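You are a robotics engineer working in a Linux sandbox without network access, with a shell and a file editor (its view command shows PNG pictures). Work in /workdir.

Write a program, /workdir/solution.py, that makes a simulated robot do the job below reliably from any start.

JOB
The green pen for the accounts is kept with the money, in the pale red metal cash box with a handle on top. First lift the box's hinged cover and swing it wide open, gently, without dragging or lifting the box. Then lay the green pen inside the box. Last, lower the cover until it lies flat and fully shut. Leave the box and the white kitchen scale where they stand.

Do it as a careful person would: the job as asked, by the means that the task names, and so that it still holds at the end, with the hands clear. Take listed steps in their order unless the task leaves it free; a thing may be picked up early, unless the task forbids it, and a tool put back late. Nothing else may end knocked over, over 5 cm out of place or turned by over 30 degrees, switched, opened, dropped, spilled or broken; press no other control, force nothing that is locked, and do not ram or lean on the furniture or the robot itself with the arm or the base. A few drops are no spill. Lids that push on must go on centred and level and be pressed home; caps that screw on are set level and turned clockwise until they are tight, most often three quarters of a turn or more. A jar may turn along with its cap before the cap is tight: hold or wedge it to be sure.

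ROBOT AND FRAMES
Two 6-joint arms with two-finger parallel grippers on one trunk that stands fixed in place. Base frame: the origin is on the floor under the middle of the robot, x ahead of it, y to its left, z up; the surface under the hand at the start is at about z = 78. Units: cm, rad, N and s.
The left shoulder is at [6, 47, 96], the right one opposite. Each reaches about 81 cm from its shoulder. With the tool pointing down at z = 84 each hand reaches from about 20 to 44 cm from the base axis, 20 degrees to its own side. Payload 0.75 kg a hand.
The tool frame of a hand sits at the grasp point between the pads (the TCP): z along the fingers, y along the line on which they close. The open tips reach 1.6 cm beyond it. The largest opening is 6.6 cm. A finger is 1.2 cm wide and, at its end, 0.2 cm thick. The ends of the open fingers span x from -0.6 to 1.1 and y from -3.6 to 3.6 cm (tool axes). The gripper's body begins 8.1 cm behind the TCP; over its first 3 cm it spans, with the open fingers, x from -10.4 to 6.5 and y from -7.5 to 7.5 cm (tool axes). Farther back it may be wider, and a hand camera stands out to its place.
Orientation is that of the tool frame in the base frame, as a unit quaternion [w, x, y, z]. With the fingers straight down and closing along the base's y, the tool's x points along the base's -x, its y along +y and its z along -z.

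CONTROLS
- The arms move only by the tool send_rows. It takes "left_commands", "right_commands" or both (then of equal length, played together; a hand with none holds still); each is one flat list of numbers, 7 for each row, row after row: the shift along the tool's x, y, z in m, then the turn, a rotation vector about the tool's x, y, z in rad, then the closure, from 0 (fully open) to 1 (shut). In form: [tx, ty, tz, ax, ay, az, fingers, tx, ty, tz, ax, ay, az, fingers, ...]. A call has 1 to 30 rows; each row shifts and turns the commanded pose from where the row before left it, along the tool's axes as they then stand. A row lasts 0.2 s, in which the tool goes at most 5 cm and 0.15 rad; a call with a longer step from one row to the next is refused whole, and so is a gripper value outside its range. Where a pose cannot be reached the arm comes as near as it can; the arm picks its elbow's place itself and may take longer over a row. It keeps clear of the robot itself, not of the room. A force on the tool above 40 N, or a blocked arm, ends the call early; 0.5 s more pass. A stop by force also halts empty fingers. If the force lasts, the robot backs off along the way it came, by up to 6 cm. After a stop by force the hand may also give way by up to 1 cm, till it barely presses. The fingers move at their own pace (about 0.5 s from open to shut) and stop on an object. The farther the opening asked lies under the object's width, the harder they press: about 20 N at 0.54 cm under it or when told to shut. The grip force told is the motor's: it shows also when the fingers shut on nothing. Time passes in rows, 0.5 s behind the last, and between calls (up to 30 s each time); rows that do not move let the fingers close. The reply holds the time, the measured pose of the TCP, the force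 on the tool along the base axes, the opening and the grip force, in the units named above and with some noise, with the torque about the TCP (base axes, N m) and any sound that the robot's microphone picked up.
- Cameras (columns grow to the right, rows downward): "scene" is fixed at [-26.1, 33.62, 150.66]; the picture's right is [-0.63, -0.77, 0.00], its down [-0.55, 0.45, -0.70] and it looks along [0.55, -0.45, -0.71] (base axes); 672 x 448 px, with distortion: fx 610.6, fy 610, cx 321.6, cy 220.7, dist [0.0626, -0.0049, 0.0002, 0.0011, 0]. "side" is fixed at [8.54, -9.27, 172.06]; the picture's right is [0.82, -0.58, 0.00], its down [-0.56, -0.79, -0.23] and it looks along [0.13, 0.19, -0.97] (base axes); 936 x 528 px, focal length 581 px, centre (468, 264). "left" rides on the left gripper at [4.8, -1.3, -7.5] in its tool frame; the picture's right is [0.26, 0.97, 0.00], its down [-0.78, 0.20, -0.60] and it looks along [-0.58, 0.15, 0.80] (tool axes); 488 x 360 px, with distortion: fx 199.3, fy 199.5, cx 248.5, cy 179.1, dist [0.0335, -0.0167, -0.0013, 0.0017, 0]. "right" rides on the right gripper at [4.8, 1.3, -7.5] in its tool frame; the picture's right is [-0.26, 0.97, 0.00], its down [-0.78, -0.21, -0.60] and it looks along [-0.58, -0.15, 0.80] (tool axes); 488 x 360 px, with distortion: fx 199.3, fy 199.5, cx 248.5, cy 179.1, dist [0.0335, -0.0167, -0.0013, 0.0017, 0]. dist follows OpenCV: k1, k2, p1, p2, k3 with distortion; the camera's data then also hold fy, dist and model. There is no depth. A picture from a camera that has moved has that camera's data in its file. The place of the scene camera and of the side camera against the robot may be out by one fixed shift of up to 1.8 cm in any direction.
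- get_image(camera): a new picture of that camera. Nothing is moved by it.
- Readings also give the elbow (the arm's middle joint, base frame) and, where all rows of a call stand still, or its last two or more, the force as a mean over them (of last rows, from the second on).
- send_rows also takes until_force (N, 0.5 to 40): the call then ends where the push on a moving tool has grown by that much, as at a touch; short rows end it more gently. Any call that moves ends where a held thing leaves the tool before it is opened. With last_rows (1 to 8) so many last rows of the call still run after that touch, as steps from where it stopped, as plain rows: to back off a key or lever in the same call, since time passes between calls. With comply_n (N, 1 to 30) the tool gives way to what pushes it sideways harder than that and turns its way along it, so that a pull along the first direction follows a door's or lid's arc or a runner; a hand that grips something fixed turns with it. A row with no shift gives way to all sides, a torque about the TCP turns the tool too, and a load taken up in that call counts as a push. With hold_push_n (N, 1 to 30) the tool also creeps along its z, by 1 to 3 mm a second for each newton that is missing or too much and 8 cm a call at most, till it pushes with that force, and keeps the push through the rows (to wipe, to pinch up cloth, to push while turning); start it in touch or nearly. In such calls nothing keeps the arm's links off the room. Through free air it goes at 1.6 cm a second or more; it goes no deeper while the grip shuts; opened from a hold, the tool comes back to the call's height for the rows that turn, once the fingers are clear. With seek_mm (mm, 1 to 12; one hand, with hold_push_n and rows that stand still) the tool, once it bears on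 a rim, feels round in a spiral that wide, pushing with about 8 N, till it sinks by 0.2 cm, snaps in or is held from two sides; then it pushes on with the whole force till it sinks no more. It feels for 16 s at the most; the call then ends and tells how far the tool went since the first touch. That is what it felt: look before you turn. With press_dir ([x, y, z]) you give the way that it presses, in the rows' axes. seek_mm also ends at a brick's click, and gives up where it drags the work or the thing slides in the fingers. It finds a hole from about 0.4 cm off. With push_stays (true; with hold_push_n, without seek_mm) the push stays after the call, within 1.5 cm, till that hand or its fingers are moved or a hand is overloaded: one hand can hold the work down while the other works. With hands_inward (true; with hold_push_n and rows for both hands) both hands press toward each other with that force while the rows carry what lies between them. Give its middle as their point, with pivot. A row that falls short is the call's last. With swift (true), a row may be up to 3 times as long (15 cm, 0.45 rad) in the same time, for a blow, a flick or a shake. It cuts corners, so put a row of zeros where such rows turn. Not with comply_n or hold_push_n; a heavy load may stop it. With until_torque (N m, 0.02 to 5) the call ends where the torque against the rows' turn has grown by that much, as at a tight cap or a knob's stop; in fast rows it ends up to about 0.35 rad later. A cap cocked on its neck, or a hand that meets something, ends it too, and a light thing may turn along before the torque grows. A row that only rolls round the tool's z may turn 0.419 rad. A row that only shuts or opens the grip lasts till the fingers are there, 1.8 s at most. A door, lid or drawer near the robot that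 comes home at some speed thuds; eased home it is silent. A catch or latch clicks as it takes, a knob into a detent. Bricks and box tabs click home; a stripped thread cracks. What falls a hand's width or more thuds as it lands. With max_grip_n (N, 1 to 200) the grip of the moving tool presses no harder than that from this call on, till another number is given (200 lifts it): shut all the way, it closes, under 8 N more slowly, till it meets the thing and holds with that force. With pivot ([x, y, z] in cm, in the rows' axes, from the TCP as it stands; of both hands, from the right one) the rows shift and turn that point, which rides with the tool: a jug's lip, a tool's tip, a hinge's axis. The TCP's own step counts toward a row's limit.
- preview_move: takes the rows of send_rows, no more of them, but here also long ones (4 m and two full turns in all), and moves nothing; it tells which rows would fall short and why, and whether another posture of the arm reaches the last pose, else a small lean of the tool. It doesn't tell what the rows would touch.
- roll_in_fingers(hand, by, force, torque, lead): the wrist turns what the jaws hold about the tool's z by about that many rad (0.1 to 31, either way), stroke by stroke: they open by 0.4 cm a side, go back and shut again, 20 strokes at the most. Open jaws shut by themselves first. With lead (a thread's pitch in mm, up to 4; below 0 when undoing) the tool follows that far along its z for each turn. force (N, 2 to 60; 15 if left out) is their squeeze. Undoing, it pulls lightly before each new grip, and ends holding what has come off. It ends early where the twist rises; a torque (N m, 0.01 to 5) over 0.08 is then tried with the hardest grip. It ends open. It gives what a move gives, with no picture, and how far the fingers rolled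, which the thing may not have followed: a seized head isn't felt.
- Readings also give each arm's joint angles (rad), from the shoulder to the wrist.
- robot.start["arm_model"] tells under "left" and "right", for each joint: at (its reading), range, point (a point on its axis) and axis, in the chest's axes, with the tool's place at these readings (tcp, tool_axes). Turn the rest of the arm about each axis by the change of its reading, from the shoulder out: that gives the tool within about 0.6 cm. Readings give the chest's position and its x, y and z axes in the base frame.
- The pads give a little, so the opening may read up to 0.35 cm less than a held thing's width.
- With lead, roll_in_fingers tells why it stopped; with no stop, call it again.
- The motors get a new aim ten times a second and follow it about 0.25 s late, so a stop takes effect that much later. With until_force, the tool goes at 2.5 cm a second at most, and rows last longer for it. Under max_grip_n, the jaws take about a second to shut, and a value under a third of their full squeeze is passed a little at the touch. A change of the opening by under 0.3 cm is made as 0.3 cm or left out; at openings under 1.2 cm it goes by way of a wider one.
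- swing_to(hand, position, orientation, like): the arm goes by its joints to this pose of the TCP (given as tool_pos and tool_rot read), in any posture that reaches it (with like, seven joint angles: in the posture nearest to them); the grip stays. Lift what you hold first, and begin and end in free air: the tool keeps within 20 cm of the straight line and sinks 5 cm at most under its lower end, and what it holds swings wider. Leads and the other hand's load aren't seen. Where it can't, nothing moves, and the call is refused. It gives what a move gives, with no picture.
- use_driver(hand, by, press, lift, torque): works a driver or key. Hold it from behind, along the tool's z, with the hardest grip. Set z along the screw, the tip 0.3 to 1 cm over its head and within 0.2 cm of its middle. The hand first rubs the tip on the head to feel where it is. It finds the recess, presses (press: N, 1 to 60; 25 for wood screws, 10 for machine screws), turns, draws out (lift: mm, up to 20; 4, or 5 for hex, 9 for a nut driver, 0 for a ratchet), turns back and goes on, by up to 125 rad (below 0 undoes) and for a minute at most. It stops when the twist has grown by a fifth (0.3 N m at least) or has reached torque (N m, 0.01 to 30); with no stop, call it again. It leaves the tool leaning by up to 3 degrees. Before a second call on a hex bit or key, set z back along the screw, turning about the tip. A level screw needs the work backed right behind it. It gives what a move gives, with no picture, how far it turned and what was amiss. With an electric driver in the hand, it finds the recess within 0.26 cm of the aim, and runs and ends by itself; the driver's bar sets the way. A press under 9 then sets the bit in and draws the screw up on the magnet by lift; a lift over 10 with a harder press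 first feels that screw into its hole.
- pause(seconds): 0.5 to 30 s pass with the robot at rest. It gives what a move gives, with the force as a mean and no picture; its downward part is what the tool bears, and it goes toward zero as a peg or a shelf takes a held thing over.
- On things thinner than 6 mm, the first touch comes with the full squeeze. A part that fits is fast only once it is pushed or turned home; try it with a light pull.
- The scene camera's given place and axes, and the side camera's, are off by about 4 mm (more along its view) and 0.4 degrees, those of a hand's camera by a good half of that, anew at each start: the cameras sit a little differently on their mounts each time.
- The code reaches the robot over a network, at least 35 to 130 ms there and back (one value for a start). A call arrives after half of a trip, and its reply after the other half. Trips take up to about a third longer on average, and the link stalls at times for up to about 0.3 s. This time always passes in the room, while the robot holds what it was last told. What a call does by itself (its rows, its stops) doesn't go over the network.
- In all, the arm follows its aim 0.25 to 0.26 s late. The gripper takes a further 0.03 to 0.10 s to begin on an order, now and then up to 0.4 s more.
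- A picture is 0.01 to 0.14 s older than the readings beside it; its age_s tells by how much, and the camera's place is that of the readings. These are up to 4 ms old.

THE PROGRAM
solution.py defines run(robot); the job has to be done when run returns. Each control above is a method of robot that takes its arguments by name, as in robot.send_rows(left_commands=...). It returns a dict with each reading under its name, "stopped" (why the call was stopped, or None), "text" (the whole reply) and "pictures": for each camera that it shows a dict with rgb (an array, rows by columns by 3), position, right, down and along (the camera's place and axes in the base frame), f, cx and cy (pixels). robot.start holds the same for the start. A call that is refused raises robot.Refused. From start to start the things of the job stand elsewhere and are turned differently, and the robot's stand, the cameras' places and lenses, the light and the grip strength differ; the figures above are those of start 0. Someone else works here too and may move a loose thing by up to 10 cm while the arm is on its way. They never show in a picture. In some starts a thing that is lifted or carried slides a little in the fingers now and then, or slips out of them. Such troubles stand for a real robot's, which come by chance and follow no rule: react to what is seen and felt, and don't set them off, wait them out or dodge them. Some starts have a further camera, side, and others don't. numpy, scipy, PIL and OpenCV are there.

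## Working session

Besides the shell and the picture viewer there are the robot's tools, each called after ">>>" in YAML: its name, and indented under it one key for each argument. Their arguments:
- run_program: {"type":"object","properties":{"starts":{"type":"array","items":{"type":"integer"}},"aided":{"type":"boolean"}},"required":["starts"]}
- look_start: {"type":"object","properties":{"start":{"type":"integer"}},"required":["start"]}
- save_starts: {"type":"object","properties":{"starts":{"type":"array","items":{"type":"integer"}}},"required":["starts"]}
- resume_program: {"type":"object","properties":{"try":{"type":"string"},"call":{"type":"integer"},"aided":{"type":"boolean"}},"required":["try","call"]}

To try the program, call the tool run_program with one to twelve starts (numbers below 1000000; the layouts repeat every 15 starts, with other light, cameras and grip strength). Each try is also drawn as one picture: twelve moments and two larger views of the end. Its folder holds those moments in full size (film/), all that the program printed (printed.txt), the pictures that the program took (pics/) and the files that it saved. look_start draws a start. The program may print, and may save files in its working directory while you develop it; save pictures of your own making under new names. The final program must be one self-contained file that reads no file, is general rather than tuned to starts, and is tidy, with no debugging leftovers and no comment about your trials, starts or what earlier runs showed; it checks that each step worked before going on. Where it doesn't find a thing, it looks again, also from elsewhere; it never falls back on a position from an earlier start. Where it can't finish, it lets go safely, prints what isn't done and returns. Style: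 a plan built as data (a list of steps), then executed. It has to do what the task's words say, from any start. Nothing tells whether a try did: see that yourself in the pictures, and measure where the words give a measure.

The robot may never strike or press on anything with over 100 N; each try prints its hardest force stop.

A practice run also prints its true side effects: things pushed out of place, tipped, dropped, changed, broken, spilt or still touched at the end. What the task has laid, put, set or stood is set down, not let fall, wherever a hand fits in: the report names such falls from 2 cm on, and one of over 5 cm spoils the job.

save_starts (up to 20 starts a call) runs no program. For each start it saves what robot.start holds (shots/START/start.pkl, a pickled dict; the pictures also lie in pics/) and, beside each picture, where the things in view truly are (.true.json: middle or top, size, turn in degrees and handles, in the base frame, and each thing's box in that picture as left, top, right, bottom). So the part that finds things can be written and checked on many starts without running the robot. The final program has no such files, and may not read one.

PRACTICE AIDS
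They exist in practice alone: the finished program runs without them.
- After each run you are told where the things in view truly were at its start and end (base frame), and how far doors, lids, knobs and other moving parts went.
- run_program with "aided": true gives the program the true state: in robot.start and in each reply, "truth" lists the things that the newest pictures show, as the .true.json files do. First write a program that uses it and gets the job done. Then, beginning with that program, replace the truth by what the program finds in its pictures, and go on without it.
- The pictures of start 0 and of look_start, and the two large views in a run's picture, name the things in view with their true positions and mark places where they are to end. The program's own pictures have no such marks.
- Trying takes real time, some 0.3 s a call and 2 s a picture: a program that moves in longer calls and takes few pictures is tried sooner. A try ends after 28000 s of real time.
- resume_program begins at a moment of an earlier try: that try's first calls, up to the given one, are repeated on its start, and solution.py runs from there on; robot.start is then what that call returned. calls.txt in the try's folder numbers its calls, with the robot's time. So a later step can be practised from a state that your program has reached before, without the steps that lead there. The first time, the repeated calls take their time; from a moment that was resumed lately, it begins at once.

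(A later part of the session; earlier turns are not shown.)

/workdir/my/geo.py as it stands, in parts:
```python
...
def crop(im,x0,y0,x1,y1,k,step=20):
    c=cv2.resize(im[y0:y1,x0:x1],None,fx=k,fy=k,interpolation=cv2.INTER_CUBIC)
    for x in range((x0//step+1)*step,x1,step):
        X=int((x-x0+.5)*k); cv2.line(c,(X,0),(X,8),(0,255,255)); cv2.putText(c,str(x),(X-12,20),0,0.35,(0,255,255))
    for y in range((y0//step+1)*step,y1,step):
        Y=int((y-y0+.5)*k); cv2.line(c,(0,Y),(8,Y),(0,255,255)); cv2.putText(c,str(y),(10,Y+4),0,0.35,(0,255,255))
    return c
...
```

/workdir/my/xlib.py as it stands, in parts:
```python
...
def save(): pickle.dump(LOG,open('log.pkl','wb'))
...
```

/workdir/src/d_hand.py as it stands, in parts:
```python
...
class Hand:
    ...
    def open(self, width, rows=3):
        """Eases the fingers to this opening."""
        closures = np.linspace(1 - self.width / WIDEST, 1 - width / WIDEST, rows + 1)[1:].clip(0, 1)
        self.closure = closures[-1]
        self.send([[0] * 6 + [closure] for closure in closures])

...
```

>>> run_program:
  starts: [110,111,112,113,114,115,116,117,118,119]

```text
start 110: the program ran to its end; ended at 230 s after 175 calls; force stops 0; side effects: none; picture: runs/029_start110/film.png
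truly, at the start (base frame, cm): cash box lid middle [39.9, 8.8, 84.7], turned to -0.0 degrees (shut 0.0, open 100.0); pen middle [32.4, -12.4, 78.5], turned 66.0 degrees; coriander drawer middle [53.2, -11.2, 102.4], slid to 0.0 (shut 0.0, open 11.3); cardamom drawer middle [53.2, -11.2, 111.9], slid to 0.0 (shut 0.0, open 11.3); curry powder drawer middle [53.2, 13.4, 111.9], slid to 0.0 (shut 0.0, open 11.3); salt drawer middle [53.2, 13.4, 121.4], slid to 0.0 (shut 0.0, open 11.3); cumin drawer middle [53.2, 1.1, 102.4], slid to 0.0 (shut 0.0, open 11.3); cloves drawer middle [53.2, 1.1, 111.9], slid to 0.0 (shut 0.0, open 11.3); pepper drawer middle [53.2, -23.5, 102.4], slid to 0.0 (shut 0.0, open 11.3); fenugreek drawer middle [53.2, -23.5, 111.9], slid to 0.0 (shut 0.0, open 11.3); dried anchovies drawer middle [53.2, -11.2, 121.4], slid to 0.0 (shut 0.0, open 11.3); turmeric drawer middle [53.2, 13.4, 102.4], slid to 0.0 (shut 0.0, open 11.3); sugar drawer middle [53.2, 1.1, 121.4], slid to 0.0 (shut 0.0, open 11.3); kitchen scale tare button middle [41.4, -19.7, 79.9], slid to -0.0 (shut 0.0, open 0.2); sago drawer middle [53.2, 13.4, 130.9], slid to 0.0 (shut 0.0, open 11.3); peanuts drawer middle [53.2, -23.5, 121.4], slid to 0.0 (shut 0.0, open 11.3)
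truly, at the end (base frame, cm): cash box lid middle [39.7, 9.0, 84.7], turned to -0.0 degrees (shut 0.0, open 100.0); pen middle [39.9, 7.6, 79.0], turned 87.0 degrees; cash box top [39.9, 9.0, 78.3], turned -89.0 degrees; coconut jam can middle [47.0, 30.2, 84.0], turned -81.0 degrees; cash box middle [39.9, 9.0, 81.0], turned -89.0 degrees; sweet corn can middle [47.1, 38.1, 84.0], turned -95.0 degrees; kitchen scale tare button middle [41.4, -19.7, 79.9], slid to -0.0 (shut 0.0, open 0.2); turmeric drawer middle [53.2, 13.4, 102.4], slid to 0.0 (shut 0.0, open 11.3); lychees can middle [38.1, 54.6, 84.0], turned -98.0 degrees; curry powder drawer middle [53.2, 13.4, 111.9], slid to 0.0 (shut 0.0, open 11.3); pepper drawer middle [53.2, -23.5, 102.4], slid to 0.0 (shut 0.0, open 11.3); lychees can middle [47.0, 46.5, 84.0], turned -81.0 degrees; fenugreek drawer middle [53.2, -23.5, 111.9], slid to 0.0 (shut 0.0, open 11.3)
truly, parts that move: cash box lid turns from 0 (shut) to 100 (open) degrees: -0 at the start, -0 to 92.8 on the way, -0 at the end; coriander drawer slides from 0 (shut) to 113 (open) mm: 0 at the start, 0 to 0 on the way, 0 at the end; cardamom drawer slides from 0 (shut) to 113 (open) mm: 0 at the start, 0 to 0 on the way, 0 at the end; curry powder drawer slides from 0 (shut) to 113 (open) mm: 0 at the start, 0 to 0 on the way, 0 at the end; salt drawer slides from 0 (shut) to 113 (open) mm: 0 at the start, 0 to 0 on the way, 0 at the end; cumin drawer slides from 0 (shut) to 113 (open) mm: 0 at the start, 0 to 0 on the way, 0 at the end; cloves drawer slides from 0 (shut) to 113 (open) mm: 0 at the start, 0 to 0 on the way, 0 at the end; pepper drawer slides from 0 (shut) to 113 (open) mm: 0 at the start, 0 to 0 on the way, 0 at the end
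Done: the green pen is in the box and the cover is shut.

start 111: the program ran to its end; ended at 246 s after 182 calls; force stops 0; side effects: none; picture: runs/029_start111/film.png
truly, at the start (base frame, cm): cash box lid middle [29.6, 11.0, 84.7], turned to -0.0 degrees (shut 0.0, open 100.0); pen middle [24.1, -19.1, 78.5], turned 67.0 degrees; turmeric drawer middle [48.2, 18.4, 102.4], slid to 0.0 (shut 0.0, open 11.3); curry powder drawer middle [48.2, 18.4, 111.9], slid to 0.0 (shut 0.0, open 11.3); curry powder packet middle [50.0, 18.4, 110.4], turned -90.0 degrees; coriander drawer middle [48.2, -6.2, 102.4], slid to 0.0 (shut 0.0, open 11.3); cumin drawer middle [48.2, 6.1, 102.4], slid to 0.0 (shut 0.0, open 11.3); cardamom drawer middle [48.2, -6.2, 111.9], slid to 0.0 (shut 0.0, open 11.3); cloves drawer middle [48.2, 6.1, 111.9], slid to 0.0 (shut 0.0, open 11.3); cloves packet middle [50.0, 6.1, 110.4], turned -90.0 degrees; cardamom packet middle [50.0, -6.2, 110.4], turned -90.0 degrees; coriander packet middle [50.0, -6.2, 100.9]; salt drawer middle [48.2, 18.4, 121.4], slid to 0.0 (shut 0.0, open 11.3); pepper drawer middle [48.2, -18.5, 102.4], slid to 0.0 (shut 0.0, open 11.3); fenugreek drawer middle [48.2, -18.5, 111.9], slid to 0.0 (shut 0.0, open 11.3); fenugreek packet middle [50.0, -18.5, 110.4], turned -90.0 degrees
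truly, at the end (base frame, cm): cash box lid middle [29.3, 11.4, 84.7], turned to -0.0 degrees (shut 0.0, open 100.0); pen middle [29.8, 9.6, 79.0], turned 90.0 degrees; cash box middle [29.4, 11.4, 81.0], turned -89.0 degrees; turmeric drawer middle [48.2, 18.4, 102.4], slid to 0.0 (shut 0.0, open 11.3); coconut jam can middle [42.0, 35.2, 84.0], turned -81.0 degrees; kitchen scale tare button middle [31.1, -17.5, 79.9], slid to -0.0 (shut 0.0, open 0.2); curry powder drawer middle [48.2, 18.4, 111.9], slid to 0.0 (shut 0.0, open 11.3); turmeric packet middle [50.0, 18.4, 100.9]; curry powder packet middle [50.0, 18.4, 110.4], turned -90.0 degrees; sweet corn can middle [42.1, 43.1, 84.0], turned -95.0 degrees; salt drawer middle [48.2, 18.4, 121.4], slid to 0.0 (shut 0.0, open 11.3); cumin drawer middle [48.2, 6.1, 102.4], slid to 0.0 (shut 0.0, open 11.3); pepper drawer middle [48.2, -18.5, 102.4], slid to 0.0 (shut 0.0, open 11.3); cloves drawer middle [48.2, 6.1, 111.9], slid to 0.0 (shut 0.0, open 11.3); cumin packet middle [50.0, 6.1, 100.9]; fenugreek drawer middle [48.2, -18.5, 111.9], slid to 0.0 (shut 0.0, open 11.3)
truly, parts that move: cash box lid turns from 0 (shut) to 100 (open) degrees: -0 at the start, -0 to 93.2 on the way, -0 at the end; turmeric drawer slides from 0 (shut) to 113 (open) mm: 0 at the start, 0 to 0 on the way, 0 at the end; curry powder drawer slides from 0 (shut) to 113 (open) mm: 0 at the start, 0 to 0 on the way, 0 at the end; coriander drawer slides from 0 (shut) to 113 (open) mm: 0 at the start, 0 to 0 on the way, 0 at the end; cumin drawer slides from 0 (shut) to 113 (open) mm: 0 at the start, 0 to 0 on the way, 0 at the end; cardamom drawer slides from 0 (shut) to 113 (open) mm: 0 at the start, 0 to 0 on the way, 0 at the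 end; cloves drawer slides from 0 (shut) to 113 (open) mm: 0 at the start, 0 to 0 on the way, 0 at the end; salt drawer slides from 0 (shut) to 113 (open) mm: 0 at the start, 0 to 0 on the way, 0 at the end
Done: the green pen is in the box and the cover is shut.

start 112: the program ran to its end; ended at 265 s after 197 calls; force stops 0; side effects: none; picture: runs/029_start112/film.png
truly, at the start (base frame, cm): cash box lid middle [39.9, -1.6, 84.7], turned to -0.0 degrees (shut 0.0, open 100.0); pen middle [27.9, -19.4, 78.5], turned 128.0 degrees; coriander drawer middle [53.2, -11.1, 102.4], slid to 0.0 (shut 0.0, open 11.3); cardamom drawer middle [53.2, -11.1, 111.9], slid to 0.0 (shut 0.0, open 11.3); pepper drawer middle [53.2, -23.4, 102.4], slid to 0.0 (shut 0.0, open 11.3); fenugreek drawer middle [53.2, -23.4, 111.9], slid to 0.0 (shut 0.0, open 11.3); cardamom packet middle [55.0, -11.1, 110.4], turned -90.0 degrees; fenugreek packet middle [55.0, -23.4, 110.4], turned -90.0 degrees; turmeric drawer middle [53.2, 13.5, 102.4], slid to 0.0 (shut 0.0, open 11.3); curry powder drawer middle [53.2, 13.5, 111.9], slid to 0.0 (shut 0.0, open 11.3); dried anchovies drawer middle [53.2, -11.1, 121.4], slid to 0.0 (shut 0.0, open 11.3); cumin drawer middle [53.2, 1.2, 102.4], slid to 0.0 (shut 0.0, open 11.3); cloves drawer middle [53.2, 1.2, 111.9], slid to 0.0 (shut 0.0, open 11.3); dried anchovies packet middle [55.0, -11.1, 119.9], turned -90.0 degrees; peanuts drawer middle [53.2, -23.4, 121.4], slid to 0.0 (shut 0.0, open 11.3); curry powder packet middle [55.0, 13.5, 110.4], turned -90.0 degrees
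truly, at the end (base frame, cm): cash box lid middle [39.3, -1.3, 84.7], turned to -0.0 degrees (shut 0.0, open 100.0); pen middle [39.3, -2.4, 79.2], turned 90.0 degrees; kitchen scale tare button middle [41.4, -30.1, 79.9], slid to -0.0 (shut 0.0, open 0.2); coconut jam can middle [47.0, 30.2, 84.0], turned -81.0 degrees; sweet corn can middle [47.1, 38.1, 84.0], turned -95.0 degrees; lychees can middle [38.1, 54.6, 84.0], turned -98.0 degrees; turmeric drawer middle [53.2, 13.5, 102.4], slid to 0.0 (shut 0.0, open 11.3); curry powder drawer middle [53.2, 13.5, 111.9], slid to 0.0 (shut 0.0, open 11.3); lychees can middle [47.0, 46.5, 84.0], turned -81.0 degrees; curry powder packet middle [55.0, 13.5, 110.4], turned -90.0 degrees; pepper drawer middle [53.2, -23.4, 102.4], slid to 0.0 (shut 0.0, open 11.3); fenugreek drawer middle [53.2, -23.4, 111.9], slid to 0.0 (shut 0.0, open 11.3); salt drawer middle [53.2, 13.5, 121.4], slid to 0.0 (shut 0.0, open 11.3)
truly, parts that move: cash box lid turns from 0 (shut) to 100 (open) degrees: -0 at the start, -0 to 93 on the way, -0 at the end; coriander drawer slides from 0 (shut) to 113 (open) mm: 0 at the start, 0 to 0 on the way, 0 at the end; cardamom drawer slides from 0 (shut) to 113 (open) mm: 0 at the start, 0 to 0 on the way, 0 at the end; pepper drawer slides from 0 (shut) to 113 (open) mm: 0 at the start, 0 to 0 on the way, 0 at the end; fenugreek drawer slides from 0 (shut) to 113 (open) mm: 0 at the start, 0 to 0 on the way, 0 at the end; turmeric drawer slides from 0 (shut) to 113 (open) mm: 0 at the start, 0 to 0 on the way, 0 at the end; curry powder drawer slides from 0 (shut) to 113 (open) mm: 0 at the start, 0 to 0 on the way, 0 at the end; dried anchovies drawer slides from 0 (shut) to 113 (open) mm: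 0 at the start, 0 to 0 on the way, 0 at the end
Trouble in the step 'lay the green pen in the box': the pen has been moved
Done: the green pen is in the box and the cover is shut.

start 113: the program ran to its end; ended at 248 s after 178 calls; force stops 0; side effects: none; picture: runs/029_start113/film.png
truly, at the start (base frame, cm): cash box lid middle [44.9, -6.3, 84.7], turned to -0.0 degrees (shut 0.0, open 100.0); pen middle [29.5, -12.1, 78.5], turned -89.0 degrees; nasi lemak packet middle [46.5, 56.4, 114.3]; nasi lemak packet middle [46.7, 67.1, 114.3]; packet tray middle [52.0, 62.0, 113.1], turned -90.0 degrees; cloves drawer middle [58.2, -13.8, 111.9], slid to 0.0 (shut 0.0, open 11.3); cumin drawer middle [58.2, -13.8, 102.4], slid to 0.0 (shut 0.0, open 11.3); evaporated milk can middle [42.9, 47.5, 84.0], turned -95.0 degrees; cardamom drawer middle [58.2, -26.1, 111.9], slid to 0.0 (shut 0.0, open 11.3); nasi lemak packet middle [57.2, 56.5, 114.3]; lychees can middle [43.1, 39.6, 84.0], turned -98.0 degrees; coriander drawer middle [58.2, -26.1, 102.4], slid to 0.0 (shut 0.0, open 11.3); coconut jam can middle [42.9, 55.9, 84.0], turned -91.0 degrees; sugar drawer middle [58.2, -13.8, 121.4], slid to 0.0 (shut 0.0, open 11.3); dried anchovies drawer middle [58.2, -26.1, 121.4], slid to 0.0 (shut 0.0, open 11.3); curry powder drawer middle [58.2, -1.5, 111.9], slid to 0.0 (shut 0.0, open 11.3)
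truly, at the end (base frame, cm): cash box lid middle [44.4, -6.1, 84.7], turned to -0.0 degrees (shut 0.0, open 100.0); pen middle [43.8, -6.5, 79.1], turned -90.0 degrees; lychees can middle [43.1, 39.6, 84.0], turned -98.0 degrees; kitchen scale tare button middle [46.4, -34.8, 79.9], slid to -0.0 (shut 0.0, open 0.2); evaporated milk can middle [42.9, 47.5, 84.0], turned -95.0 degrees; lychees can middle [52.0, 31.5, 84.0], turned -81.0 degrees; sweet corn can middle [52.1, 23.1, 84.0], turned -95.0 degrees; coconut jam can middle [52.0, 15.2, 84.0], turned -81.0 degrees; lychees can middle [52.1, 39.5, 84.0], turned -80.0 degrees; nasi lemak packet middle [46.5, 56.4, 114.3]; pepper drawer middle [58.2, -38.4, 102.4], slid to 0.0 (shut 0.0, open 11.3); coconut jam can middle [42.9, 55.9, 84.0], turned -91.0 degrees
truly, parts that move: cash box lid turns from 0 (shut) to 100 (open) degrees: -0 at the start, -0 to 93.1 on the way, -0 at the end; cloves drawer slides from 0 (shut) to 113 (open) mm: 0 at the start, 0 to 0 on the way, 0 at the end; cumin drawer slides from 0 (shut) to 113 (open) mm: 0 at the start, 0 to 0 on the way, 0 at the end; cardamom drawer slides from 0 (shut) to 113 (open) mm: 0 at the start, 0 to 0 on the way, 0 at the end; coriander drawer slides from 0 (shut) to 113 (open) mm: 0 at the start, 0 to 0 on the way, 0 at the end; sugar drawer slides from 0 (shut) to 113 (open) mm: 0 at the start, 0 to 0 on the way, 0 at the end; dried anchovies drawer slides from 0 (shut) to 113 (open) mm: 0 at the start, 0 to 0 on the way, 0 at the end; curry powder drawer slides from 0 (shut) to 113 (open) mm: 0 at the start, 0 to 0 on the way, 0 at the end
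Done: the green pen is in the box and the cover is shut.

start 114: the program ran to its end; ended at 228 s after 173 calls; force stops 0; side effects: none; picture: runs/029_start114/film.png
truly, at the start (base frame, cm): cash box lid middle [34.9, 6.5, 84.7], turned to -0.0 degrees (shut 0.0, open 100.0); pen middle [24.8, -18.7, 78.5], turned 101.0 degrees; coriander drawer middle [48.2, -6.1, 102.4], slid to 0.0 (shut 0.0, open 11.3); cardamom drawer middle [48.2, -6.1, 111.9], slid to 0.0 (shut 0.0, open 11.3); cumin drawer middle [48.2, 6.2, 102.4], slid to 0.0 (shut 0.0, open 11.3); cloves drawer middle [48.2, 6.2, 111.9], slid to 0.0 (shut 0.0, open 11.3); cardamom packet middle [50.0, -6.1, 110.4], turned -90.0 degrees; turmeric drawer middle [48.2, 18.5, 102.4], slid to 0.0 (shut 0.0, open 11.3); curry powder drawer middle [48.2, 18.5, 111.9], slid to 0.0 (shut 0.0, open 11.3); pepper drawer middle [48.2, -18.4, 102.4], slid to 0.0 (shut 0.0, open 11.3); fenugreek drawer middle [48.2, -18.4, 111.9], slid to 0.0 (shut 0.0, open 11.3); cloves packet middle [50.0, 6.1, 110.4], turned -90.0 degrees; curry powder packet middle [50.0, 18.5, 110.4], turned -90.0 degrees; fenugreek packet middle [50.0, -18.4, 110.4], turned -90.0 degrees; dried anchovies drawer middle [48.2, -6.1, 121.4], slid to 0.0 (shut 0.0, open 11.3); dried anchovies packet middle [50.0, -6.1, 119.9], turned -90.0 degrees
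truly, at the end (base frame, cm): cash box lid middle [34.4, 6.8, 84.7], turned to -0.0 degrees (shut 0.0, open 100.0); pen middle [33.9, 6.1, 79.1], turned 93.0 degrees; coconut jam can middle [42.0, 35.2, 84.0], turned -81.0 degrees; turmeric drawer middle [48.2, 18.5, 102.4], slid to 0.0 (shut 0.0, open 11.3); kitchen scale tare button middle [36.4, -22.0, 79.9], slid to -0.0 (shut 0.0, open 0.2); curry powder drawer middle [48.2, 18.5, 111.9], slid to 0.0 (shut 0.0, open 11.3); sweet corn can middle [42.1, 43.1, 84.0], turned -95.0 degrees; curry powder packet middle [50.0, 18.5, 110.4], turned -90.0 degrees; cash box middle [34.6, 6.8, 81.0], turned -89.0 degrees; salt drawer middle [48.2, 18.5, 121.4], slid to 0.0 (shut 0.0, open 11.3); pepper drawer middle [48.2, -18.4, 102.4], slid to 0.0 (shut 0.0, open 11.3); cumin drawer middle [48.2, 6.2, 102.4], slid to 0.0 (shut 0.0, open 11.3); cloves drawer middle [48.2, 6.2, 111.9], slid to 0.0 (shut 0.0, open 11.3); fenugreek drawer middle [48.2, -18.4, 111.9], slid to 0.0 (shut 0.0, open 11.3); pepper packet middle [50.0, -18.4, 100.9]; lychees can middle [42.0, 51.5, 84.0], turned -81.0 degrees
truly, parts that move: cash box lid turns from 0 (shut) to 100 (open) degrees: -0 at the start, -0 to 93.3 on the way, -0 at the end; coriander drawer slides from 0 (shut) to 113 (open) mm: 0 at the start, 0 to 0 on the way, 0 at the end; cardamom drawer slides from 0 (shut) to 113 (open) mm: 0 at the start, 0 to 0 on the way, 0 at the end; cumin drawer slides from 0 (shut) to 113 (open) mm: 0 at the start, 0 to 0 on the way, 0 at the end; cloves drawer slides from 0 (shut) to 113 (open) mm: 0 at the start, 0 to 0 on the way, 0 at the end; turmeric drawer slides from 0 (shut) to 113 (open) mm: 0 at the start, 0 to 0 on the way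, 0 at the end; curry powder drawer slides from 0 (shut) to 113 (open) mm: 0 at the start, 0 to 0 on the way, 0 at the end; pepper drawer slides from 0 (shut) to 113 (open) mm: 0 at the start, 0 to 0 on the way, 0 at the end
Done: the green pen is in the box and the cover is shut.

start 115: the program ran to its end; ended at 222 s after 169 calls; force stops 0; side effects: none; picture: runs/029_start115/film.png
truly, at the start (base frame, cm): cash box lid middle [34.8, 1.0, 84.7], turned to -0.0 degrees (shut 0.0, open 100.0); pen middle [26.7, -20.8, 78.5], turned 66.0 degrees; coriander drawer middle [53.2, -16.2, 102.4], slid to 0.0 (shut 0.0, open 11.3); pepper drawer middle [53.2, -28.5, 102.4], slid to 0.0 (shut 0.0, open 11.3); cardamom drawer middle [53.2, -16.2, 111.9], slid to 0.0 (shut 0.0, open 11.3); fenugreek drawer middle [53.2, -28.5, 111.9], slid to 0.0 (shut 0.0, open 11.3); fenugreek packet middle [55.0, -28.5, 110.4], turned -90.0 degrees; pepper packet middle [55.0, -28.5, 100.9]; dried anchovies drawer middle [53.2, -16.2, 121.4], slid to 0.0 (shut 0.0, open 11.3); peanuts drawer middle [53.2, -28.5, 121.4], slid to 0.0 (shut 0.0, open 11.3); dried anchovies packet middle [55.0, -16.2, 119.9], turned -90.0 degrees; peanuts packet middle [55.0, -28.5, 119.9], turned -90.0 degrees; turmeric drawer middle [53.2, 8.4, 102.4], slid to 0.0 (shut 0.0, open 11.3); cumin drawer middle [53.2, -3.9, 102.4], slid to 0.0 (shut 0.0, open 11.3); curry powder drawer middle [53.2, 8.4, 111.9], slid to 0.0 (shut 0.0, open 11.3); cloves drawer middle [53.2, -3.9, 111.9], slid to 0.0 (shut 0.0, open 11.3)
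truly, at the end (base frame, cm): cash box lid middle [34.7, 1.3, 84.7], turned to -0.0 degrees (shut 0.0, open 100.0); pen middle [34.5, 1.1, 79.1], turned 90.0 degrees; kitchen scale tare button middle [36.3, -27.5, 79.9], slid to -0.0 (shut 0.0, open 0.2); lychees can middle [38.1, 49.6, 84.0], turned -98.0 degrees; coconut jam can middle [47.0, 25.2, 84.0], turned -81.0 degrees; sweet corn can middle [47.1, 33.1, 84.0], turned -95.0 degrees; lychees can middle [47.0, 41.5, 84.0], turned -81.0 degrees; cash box middle [34.8, 1.3, 81.0], turned -90.0 degrees; pepper drawer middle [53.2, -28.5, 102.4], slid to 0.0 (shut 0.0, open 11.3); fenugreek drawer middle [53.2, -28.5, 111.9], slid to 0.0 (shut 0.0, open 11.3); kitchen scale middle [44.9, -22.0, 78.9], turned -90.0 degrees; evaporated milk can middle [37.9, 57.5, 84.0], turned -95.0 degrees; pepper packet middle [55.0, -28.5, 100.9]; turmeric drawer middle [53.2, 8.4, 102.4], slid to 0.0 (shut 0.0, open 11.3); lychees can middle [47.2, 49.5, 84.0], turned -81.0 degrees; fenugreek packet middle [55.0, -28.5, 110.4], turned -90.0 degrees
truly, parts that move: cash box lid turns from 0 (shut) to 100 (open) degrees: -0 at the start, -0 to 91.7 on the way, -0 at the end; coriander drawer slides from 0 (shut) to 113 (open) mm: 0 at the start, 0 to 0 on the way, 0 at the end; pepper drawer slides from 0 (shut) to 113 (open) mm: 0 at the start, 0 to 0 on the way, 0 at the end; cardamom drawer slides from 0 (shut) to 113 (open) mm: 0 at the start, 0 to 0 on the way, 0 at the end; fenugreek drawer slides from 0 (shut) to 113 (open) mm: 0 at the start, 0 to 0 on the way, 0 at the end; dried anchovies drawer slides from 0 (shut) to 113 (open) mm: 0 at the start, 0 to 0 on the way, 0 at the end; peanuts drawer slides from 0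 (shut) to 113 (open) mm: 0 at the start, 0 to 0 on the way, 0 at the end; turmeric drawer slides from 0 (shut) to 113 (open) mm: 0 at the start, 0 to 0 on the way, 0 at the end
Done: the green pen is in the box and the cover is shut.

start 116: the program ran to its end; ended at 248 s after 183 calls; force stops 0; side effects: none; picture: runs/029_start116/film.png
truly, at the start (base frame, cm): cash box lid middle [44.9, 1.0, 84.7], turned to -0.0 degrees (shut 0.0, open 100.0); pen middle [31.1, -18.5, 78.5], turned 72.0 degrees; curry powder drawer middle [58.2, 13.4, 111.9], slid to 0.0 (shut 0.0, open 11.3); cardamom drawer middle [58.2, -11.2, 111.9], slid to 0.0 (shut 0.0, open 11.3); turmeric drawer middle [58.2, 13.4, 102.4], slid to 0.0 (shut 0.0, open 11.3); salt drawer middle [58.2, 13.4, 121.4], slid to 0.0 (shut 0.0, open 11.3); cloves drawer middle [58.2, 1.1, 111.9], slid to 0.0 (shut 0.0, open 11.3); dried anchovies drawer middle [58.2, -11.2, 121.4], slid to 0.0 (shut 0.0, open 11.3); coriander drawer middle [58.2, -11.2, 102.4], slid to 0.0 (shut 0.0, open 11.3); fenugreek drawer middle [58.2, -23.5, 111.9], slid to 0.0 (shut 0.0, open 11.3); cumin drawer middle [58.2, 1.1, 102.4], slid to 0.0 (shut 0.0, open 11.3); sugar drawer middle [58.2, 1.1, 121.4], slid to 0.0 (shut 0.0, open 11.3); peanuts drawer middle [58.2, -23.5, 121.4], slid to 0.0 (shut 0.0, open 11.3); pepper drawer middle [58.2, -23.5, 102.4], slid to 0.0 (shut 0.0, open 11.3); fenugreek packet middle [60.0, -23.5, 110.4], turned -90.0 degrees; sago drawer middle [58.2, 13.4, 130.9], slid to 0.0 (shut 0.0, open 11.3)
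truly, at the end (base frame, cm): cash box lid middle [44.5, 1.5, 84.7], turned to -0.0 degrees (shut 0.0, open 100.0); pen middle [44.2, 0.1, 79.0], turned 86.0 degrees; kitchen scale tare button middle [46.4, -27.5, 79.9], slid to -0.0 (shut 0.0, open 0.2); coconut jam can middle [52.0, 30.2, 84.0], turned -81.0 degrees; sweet corn can middle [52.1, 38.1, 84.0], turned -95.0 degrees; lychees can middle [43.1, 54.6, 84.0], turned -98.0 degrees
truly, parts that move: cash box lid turns from 0 (shut) to 100 (open) degrees: -0 at the start, -0 to 93.4 on the way, -0 at the end; curry powder drawer slides from 0 (shut) to 113 (open) mm: 0 at the start, 0 to 0 on the way, 0 at the end; cardamom drawer slides from 0 (shut) to 113 (open) mm: 0 at the start, 0 to 0 on the way, 0 at the end; turmeric drawer slides from 0 (shut) to 113 (open) mm: 0 at the start, 0 to 0 on the way, 0 at the end; salt drawer slides from 0 (shut) to 113 (open) mm: 0 at the start, 0 to 0 on the way, 0 at the end; cloves drawer slides from 0 (shut) to 113 (open) mm: 0 at the start, 0 to 0 on the way, 0 at the end; dried anchovies drawer slides from 0 (shut) to 113 (open) mm: 0 at the start, 0 to 0 on the way, 0 at the end; coriander drawer slides from 0 (shut) to 113 (open) mm: 0 at the start, 0 to 0 on the way, 0 at the end
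Done: the green pen is in the box and the cover is shut.

start 117: the program ran to its end; ended at 256 s after 182 calls; force stops 0; side effects: none; picture: runs/029_start117/film.png
truly, at the start (base frame, cm): cash box lid middle [39.9, -11.1, 84.7], turned to -0.0 degrees (shut 0.0, open 100.0); pen middle [28.2, -41.3, 78.5], turned 84.0 degrees; nasi lemak packet middle [41.5, 51.4, 114.3]; nasi lemak packet middle [41.7, 62.1, 114.3]; packet tray middle [47.0, 57.0, 113.1], turned -90.0 degrees; nasi lemak packet middle [52.2, 51.5, 114.3]; cardamom drawer middle [53.2, -31.1, 111.9], slid to 0.0 (shut 0.0, open 11.3); coriander drawer middle [53.2, -31.1, 102.4], slid to 0.0 (shut 0.0, open 11.3); fenugreek drawer middle [53.2, -43.4, 111.9], slid to 0.0 (shut 0.0, open 11.3); coconut jam can middle [37.9, 50.9, 84.0], turned -91.0 degrees; evaporated milk can middle [37.9, 42.5, 84.0], turned -95.0 degrees; pepper drawer middle [53.2, -43.4, 102.4], slid to 0.0 (shut 0.0, open 11.3); dried anchovies drawer middle [53.2, -31.1, 121.4], slid to 0.0 (shut 0.0, open 11.3); nasi lemak packet middle [52.1, 62.1, 114.3]; cloves drawer middle [53.2, -18.8, 111.9], slid to 0.0 (shut 0.0, open 11.3); sweet corn can middle [37.9, 58.9, 84.0], turned -86.0 degrees
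truly, at the end (base frame, cm): cash box lid middle [39.9, -11.0, 84.7], turned to -0.0 degrees (shut 0.0, open 100.0); pen middle [40.1, -11.2, 79.2], turned 89.0 degrees; lychees can middle [38.1, 34.6, 84.0], turned -98.0 degrees; evaporated milk can middle [37.9, 42.5, 84.0], turned -95.0 degrees; kitchen scale tare button middle [41.4, -39.6, 79.9], slid to -0.0 (shut 0.0, open 0.2); nasi lemak packet middle [41.5, 51.4, 114.3]; lychees can middle [47.0, 26.5, 84.0], turned -81.0 degrees; coconut jam can middle [37.9, 50.9, 84.0], turned -91.0 degrees; lychees can middle [47.1, 34.5, 84.0], turned -80.0 degrees; sweet corn can middle [47.1, 18.1, 84.0], turned -95.0 degrees; pepper drawer middle [53.2, -43.4, 102.4], slid to 0.0 (shut 0.0, open 11.3); coriander drawer middle [53.2, -31.1, 102.4], slid to 0.0 (shut 0.0, open 11.3); fenugreek drawer middle [53.2, -43.4, 111.9], slid to 0.0 (shut 0.0, open 11.3); evaporated milk can middle [47.2, 42.6, 84.0], turned -82.0 degrees; cardamom drawer middle [53.2, -31.1, 111.9], slid to 0.0 (shut 0.0, open 11.3); pepper packet middle [55.0, -43.4, 100.9]
truly, parts that move: cash box lid turns from 0 (shut) to 100 (open) degrees: -0 at the start, -0 to 92.3 on the way, -0 at the end; cardamom drawer slides from 0 (shut) to 113 (open) mm: 0 at the start, 0 to 0 on the way, 0 at the end; coriander drawer slides from 0 (shut) to 113 (open) mm: 0 at the start, 0 to 0 on the way, 0 at the end; fenugreek drawer slides from 0 (shut) to 113 (open) mm: 0 at the start, 0 to 0 on the way, 0 at the end; pepper drawer slides from 0 (shut) to 113 (open) mm: 0 at the start, 0 to 0 on the way, 0 at the end; dried anchovies drawer slides from 0 (shut) to 113 (open) mm: 0 at the start, 0 to 0 on the way, 0 at the end; cloves drawer slides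 from 0 (shut) to 113 (open) mm: 0 at the start, 0 to 0 on the way, 0 at the end; kitchen scale tare button slides from 0 (shut) to 2 (open) mm: -0 at the start, -0 to -0 on the way, -0 at the end
Done: the green pen is in the box and the cover is shut.

start 118: the program ran to its end; ended at 242 s after 181 calls; force stops 0; side effects: none; picture: runs/029_start118/film.png
truly, at the start (base frame, cm): cash box lid middle [40.0, 11.0, 84.7], turned to -0.0 degrees (shut 0.0, open 100.0); pen middle [31.6, -12.9, 78.5], turned 109.0 degrees; turmeric drawer middle [58.2, 18.5, 102.4], slid to 0.0 (shut 0.0, open 11.3); curry powder drawer middle [58.2, 18.5, 111.9], slid to 0.0 (shut 0.0, open 11.3); cash box middle [40.1, 11.0, 81.0], turned -90.0 degrees; cardamom drawer middle [58.2, -6.1, 111.9], slid to 0.0 (shut 0.0, open 11.3); cumin drawer middle [58.2, 6.2, 102.4], slid to 0.0 (shut 0.0, open 11.3); fenugreek drawer middle [58.2, -18.4, 111.9], slid to 0.0 (shut 0.0, open 11.3); cloves drawer middle [58.2, 6.2, 111.9], slid to 0.0 (shut 0.0, open 11.3); coriander drawer middle [58.2, -6.1, 102.4], slid to 0.0 (shut 0.0, open 11.3); salt drawer middle [58.2, 18.5, 121.4], slid to 0.0 (shut 0.0, open 11.3); dried anchovies drawer middle [58.2, -6.1, 121.4], slid to 0.0 (shut 0.0, open 11.3); pepper drawer middle [58.2, -18.4, 102.4], slid to 0.0 (shut 0.0, open 11.3); peanuts drawer middle [58.2, -18.4, 121.4], slid to 0.0 (shut 0.0, open 11.3); peanuts packet middle [60.0, -18.4, 119.9], turned -90.0 degrees; sugar drawer middle [58.2, 6.2, 121.4], slid to 0.0 (shut 0.0, open 11.3)
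truly, at the end (base frame, cm): cash box lid middle [39.2, 11.3, 84.7], turned to -0.0 degrees (shut 0.0, open 100.0); pen middle [39.2, 11.8, 79.1], turned 91.0 degrees; cash box middle [39.3, 11.3, 81.0], turned -89.0 degrees; kitchen scale tare button middle [41.5, -17.5, 79.9], slid to -0.0 (shut 0.0, open 0.2); coconut jam can middle [52.0, 35.2, 84.0], turned -81.0 degrees; turmeric drawer middle [58.2, 18.5, 102.4], slid to 0.0 (shut 0.0, open 11.3)
truly, parts that move: cash box lid turns from 0 (shut) to 100 (open) degrees: -0 at the start, -0 to 91.8 on the way, -0 at the end; turmeric drawer slides from 0 (shut) to 113 (open) mm: 0 at the start, 0 to 0 on the way, 0 at the end; curry powder drawer slides from 0 (shut) to 113 (open) mm: 0 at the start, 0 to 0 on the way, 0 at the end; cardamom drawer slides from 0 (shut) to 113 (open) mm: 0 at the start, 0 to 0 on the way, 0 at the end; cumin drawer slides from 0 (shut) to 113 (open) mm: 0 at the start, 0 to 0 on the way, 0 at the end; fenugreek drawer slides from 0 (shut) to 113 (open) mm: 0 at the start, 0 to 0 on the way, 0 at the end; cloves drawer slides from 0 (shut) to 113 (open) mm: 0 at the start, 0 to 0 on the way, 0 at the end; coriander drawer slides from 0 (shut) to 113 (open) mm: 0 at the start, 0 to 0 on the way, 0 at the end
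Done: the green pen is in the box and the cover is shut.

start 119: the program ran to its end; ended at 223 s after 174 calls; force stops 0; side effects: none; picture: runs/029_start119/film.png
truly, at the start (base frame, cm): cash box lid middle [33.8, 6.0, 84.7], turned to -0.0 degrees (shut 0.0, open 100.0); pen middle [27.8, -16.2, 78.5], turned -112.0 degrees; coriander drawer middle [53.2, -11.1, 102.4], slid to 0.0 (shut 0.0, open 11.3); cardamom drawer middle [53.2, -11.1, 111.9], slid to 0.0 (shut 0.0, open 11.3); cardamom packet middle [55.0, -11.1, 110.4], turned -90.0 degrees; pepper drawer middle [53.2, -23.4, 102.4], slid to 0.0 (shut 0.0, open 11.3); coriander packet middle [55.0, -11.1, 100.9]; fenugreek drawer middle [53.2, -23.4, 111.9], slid to 0.0 (shut 0.0, open 11.3); dried anchovies drawer middle [53.2, -11.1, 121.4], slid to 0.0 (shut 0.0, open 11.3); cumin drawer middle [53.2, 1.2, 102.4], slid to 0.0 (shut 0.0, open 11.3); cloves drawer middle [53.2, 1.2, 111.9], slid to 0.0 (shut 0.0, open 11.3); peanuts drawer middle [53.2, -23.4, 121.4], slid to 0.0 (shut 0.0, open 11.3); cloves packet middle [55.0, 1.1, 110.4], turned -90.0 degrees; cumin packet middle [55.0, 1.2, 100.9]; kitchen scale tare button middle [35.3, -22.5, 79.9], slid to -0.0 (shut 0.0, open 0.2); salt drawer middle [53.2, 13.5, 121.4], slid to 0.0 (shut 0.0, open 11.3)
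truly, at the end (base frame, cm): cash box lid middle [33.7, 6.6, 84.7], turned to -0.0 degrees (shut 0.0, open 100.0); pen middle [32.9, 5.9, 79.1], turned -87.0 degrees; kitchen scale tare button middle [35.3, -22.5, 79.9], slid to -0.0 (shut 0.0, open 0.2); cash box middle [33.8, 6.6, 81.0], turned -89.0 degrees; coconut jam can middle [47.0, 30.2, 84.0], turned -81.0 degrees; sweet corn can middle [47.1, 38.1, 84.0], turned -95.0 degrees; turmeric drawer middle [53.2, 13.5, 102.4], slid to 0.0 (shut 0.0, open 11.3); lychees can middle [38.1, 54.6, 84.0], turned -98.0 degrees; pepper drawer middle [53.2, -23.4, 102.4], slid to 0.0 (shut 0.0, open 11.3); curry powder drawer middle [53.2, 13.5, 111.9], slid to 0.0 (shut 0.0, open 11.3); lychees can middle [47.0, 46.5, 84.0], turned -81.0 degrees; fenugreek drawer middle [53.2, -23.4, 111.9], slid to 0.0 (shut 0.0, open 11.3); kitchen scale middle [43.9, -17.0, 78.9], turned -90.0 degrees; curry powder packet middle [55.0, 13.5, 110.4], turned -90.0 degrees; pepper packet middle [55.0, -23.4, 100.9]
truly, parts that move: cash box lid turns from 0 (shut) to 100 (open) degrees: -0 at the start, -0 to 92 on the way, -0 at the end; coriander drawer slides from 0 (shut) to 113 (open) mm: 0 at the start, 0 to 0 on the way, 0 at the end; cardamom drawer slides from 0 (shut) to 113 (open) mm: 0 at the start, 0 to 0 on the way, 0 at the end; pepper drawer slides from 0 (shut) to 113 (open) mm: 0 at the start, 0 to 0 on the way, 0 at the end; fenugreek drawer slides from 0 (shut) to 113 (open) mm: 0 at the start, 0 to 0 on the way, 0 at the end; dried anchovies drawer slides from 0 (shut) to 113 (open) mm: 0 at the start, 0 to 0 on the way, 0 at the end; cumin drawer slides from 0 (shut) to 113 (open) mm: 0 at the start, 0 to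 0 on the way, 0 at the end; cloves drawer slides from 0 (shut) to 113 (open) mm: 0 at the start, 0 to 0 on the way, 0 at the end
Done: the green pen is in the box and the cover is shut.
```

```bash
cd /workdir; ls runs/029_start112 runs/029_start112/film; head -c 1500 runs/029_start112/calls.txt; grep -il "thud" runs/029_*/*.txt; cat > my/mont.py <<'E'
import sys,glob
from PIL import Image, ImageDraw
ds=sorted(glob.glob(f'/workdir/runs/{int(sys.argv[1]):03d}_start*'))
W,H=320,200
M=Image.new('RGB',(W*4,H*((len(ds)+1)//2)))
for i,d in enumerate(ds):
    f=Image.open(d+'/film.png').convert('RGB')
    for k,(cx,cy) in enumerate([(0,2),(3,2)]):
        t=f.crop((cx*W,cy*H,cx*W+W,cy*H+H)); ImageDraw.Draw(t).text((200,2),d.split('_')[-1],fill='yellow')
        M.paste(t,((i%2*2+k)*W,i//2*H))
M.save('/workdir/my/mont.png')
E
python3 my/mont.py 29
```

```text
runs/029_start112:
calls.txt
film
film.png
pics
printed.txt
solution.py

runs/029_start112/film:
00_0s.png
01_15s.png
02_34s.png
03_56s.png
04_73s.png
05_92s.png
06_113s.png
07_135s.png
08_158s.png
09_197s.png
10_232s.png
11_265s.png
1 3.5 s send_rows
2 7.3 s send_rows
3 7.4 s get_image
4 7.5 s get_image
5 14.9 s send_rows
6 15.0 s get_image
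7 18.8 s send_rows
8 18.9 s get_image
9 21.1 s send_rows
10 21.9 s send_rows
11 22.0 s get_image
12 24.4 s send_rows
13 25.4 s send_rows
14 28.2 s send_rows
15 29.2 s send_rows
16 30.4 s send_rows
17 31.7 s send_rows
18 32.9 s send_rows
19 33.9 s send_rows
20 34.9 s send_rows
21 35.9 s send_rows
22 36.9 s send_rows
23 38.0 s send_rows
24 39.2 s send_rows
25 40.2 s send_rows
26 41.0 s send_rows
27 41.8 s send_rows
28 42.6 s send_rows
29 45.8 s swing_to
30 47.2 s send_rows
31 48.0 s send_rows
32 48.1 s get_image
33 51.0 s send_rows
34 51.8 s send_rows
35 51.9 s get_image
36 55.0 s send_rows
37 56.0 s send_rows
38 57.6 s send_rows
39 59.3 s send_rows
40 60.5 s send_rows
41 61.5 s send_rows
42 62.5 s send_rows
43 63.7 s send_rows
44 63.8 s get_image
45 65.9 s send_rows
46 66.9 s send_rows
47 68.4 s send_rows
48 70.0 s send_rows
49 70.0 s get_image
50 73.2 s send_rows
51 74.2 s send_rows
52 74.2 s get_image
53 76.8 s send_rows
54 76.9 s get_image
55 79.8 s send_rows
56 81.4 s send_rows
57 82.6 s send_rows
58 82.7 s get_image
59 86.3 s send_rows
60 89.4 s swing_to
61 92.2 s send_rows
62 94.6 s send_rows
63 96.0 s send_rows
64 96.8 s send_rows
65 96.9 s get_image
66 99.4 s send_rows
67 100.2 s send_rows
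68 100.3 s get_image
69 102.1 s get_image
70 104.0 s send_rows
71 104.1 s get_image
72 106.6 s send_rows
73 106.8 s get_image
74 108.1 s send_rows
75 108.2 s get_image
76 109
```

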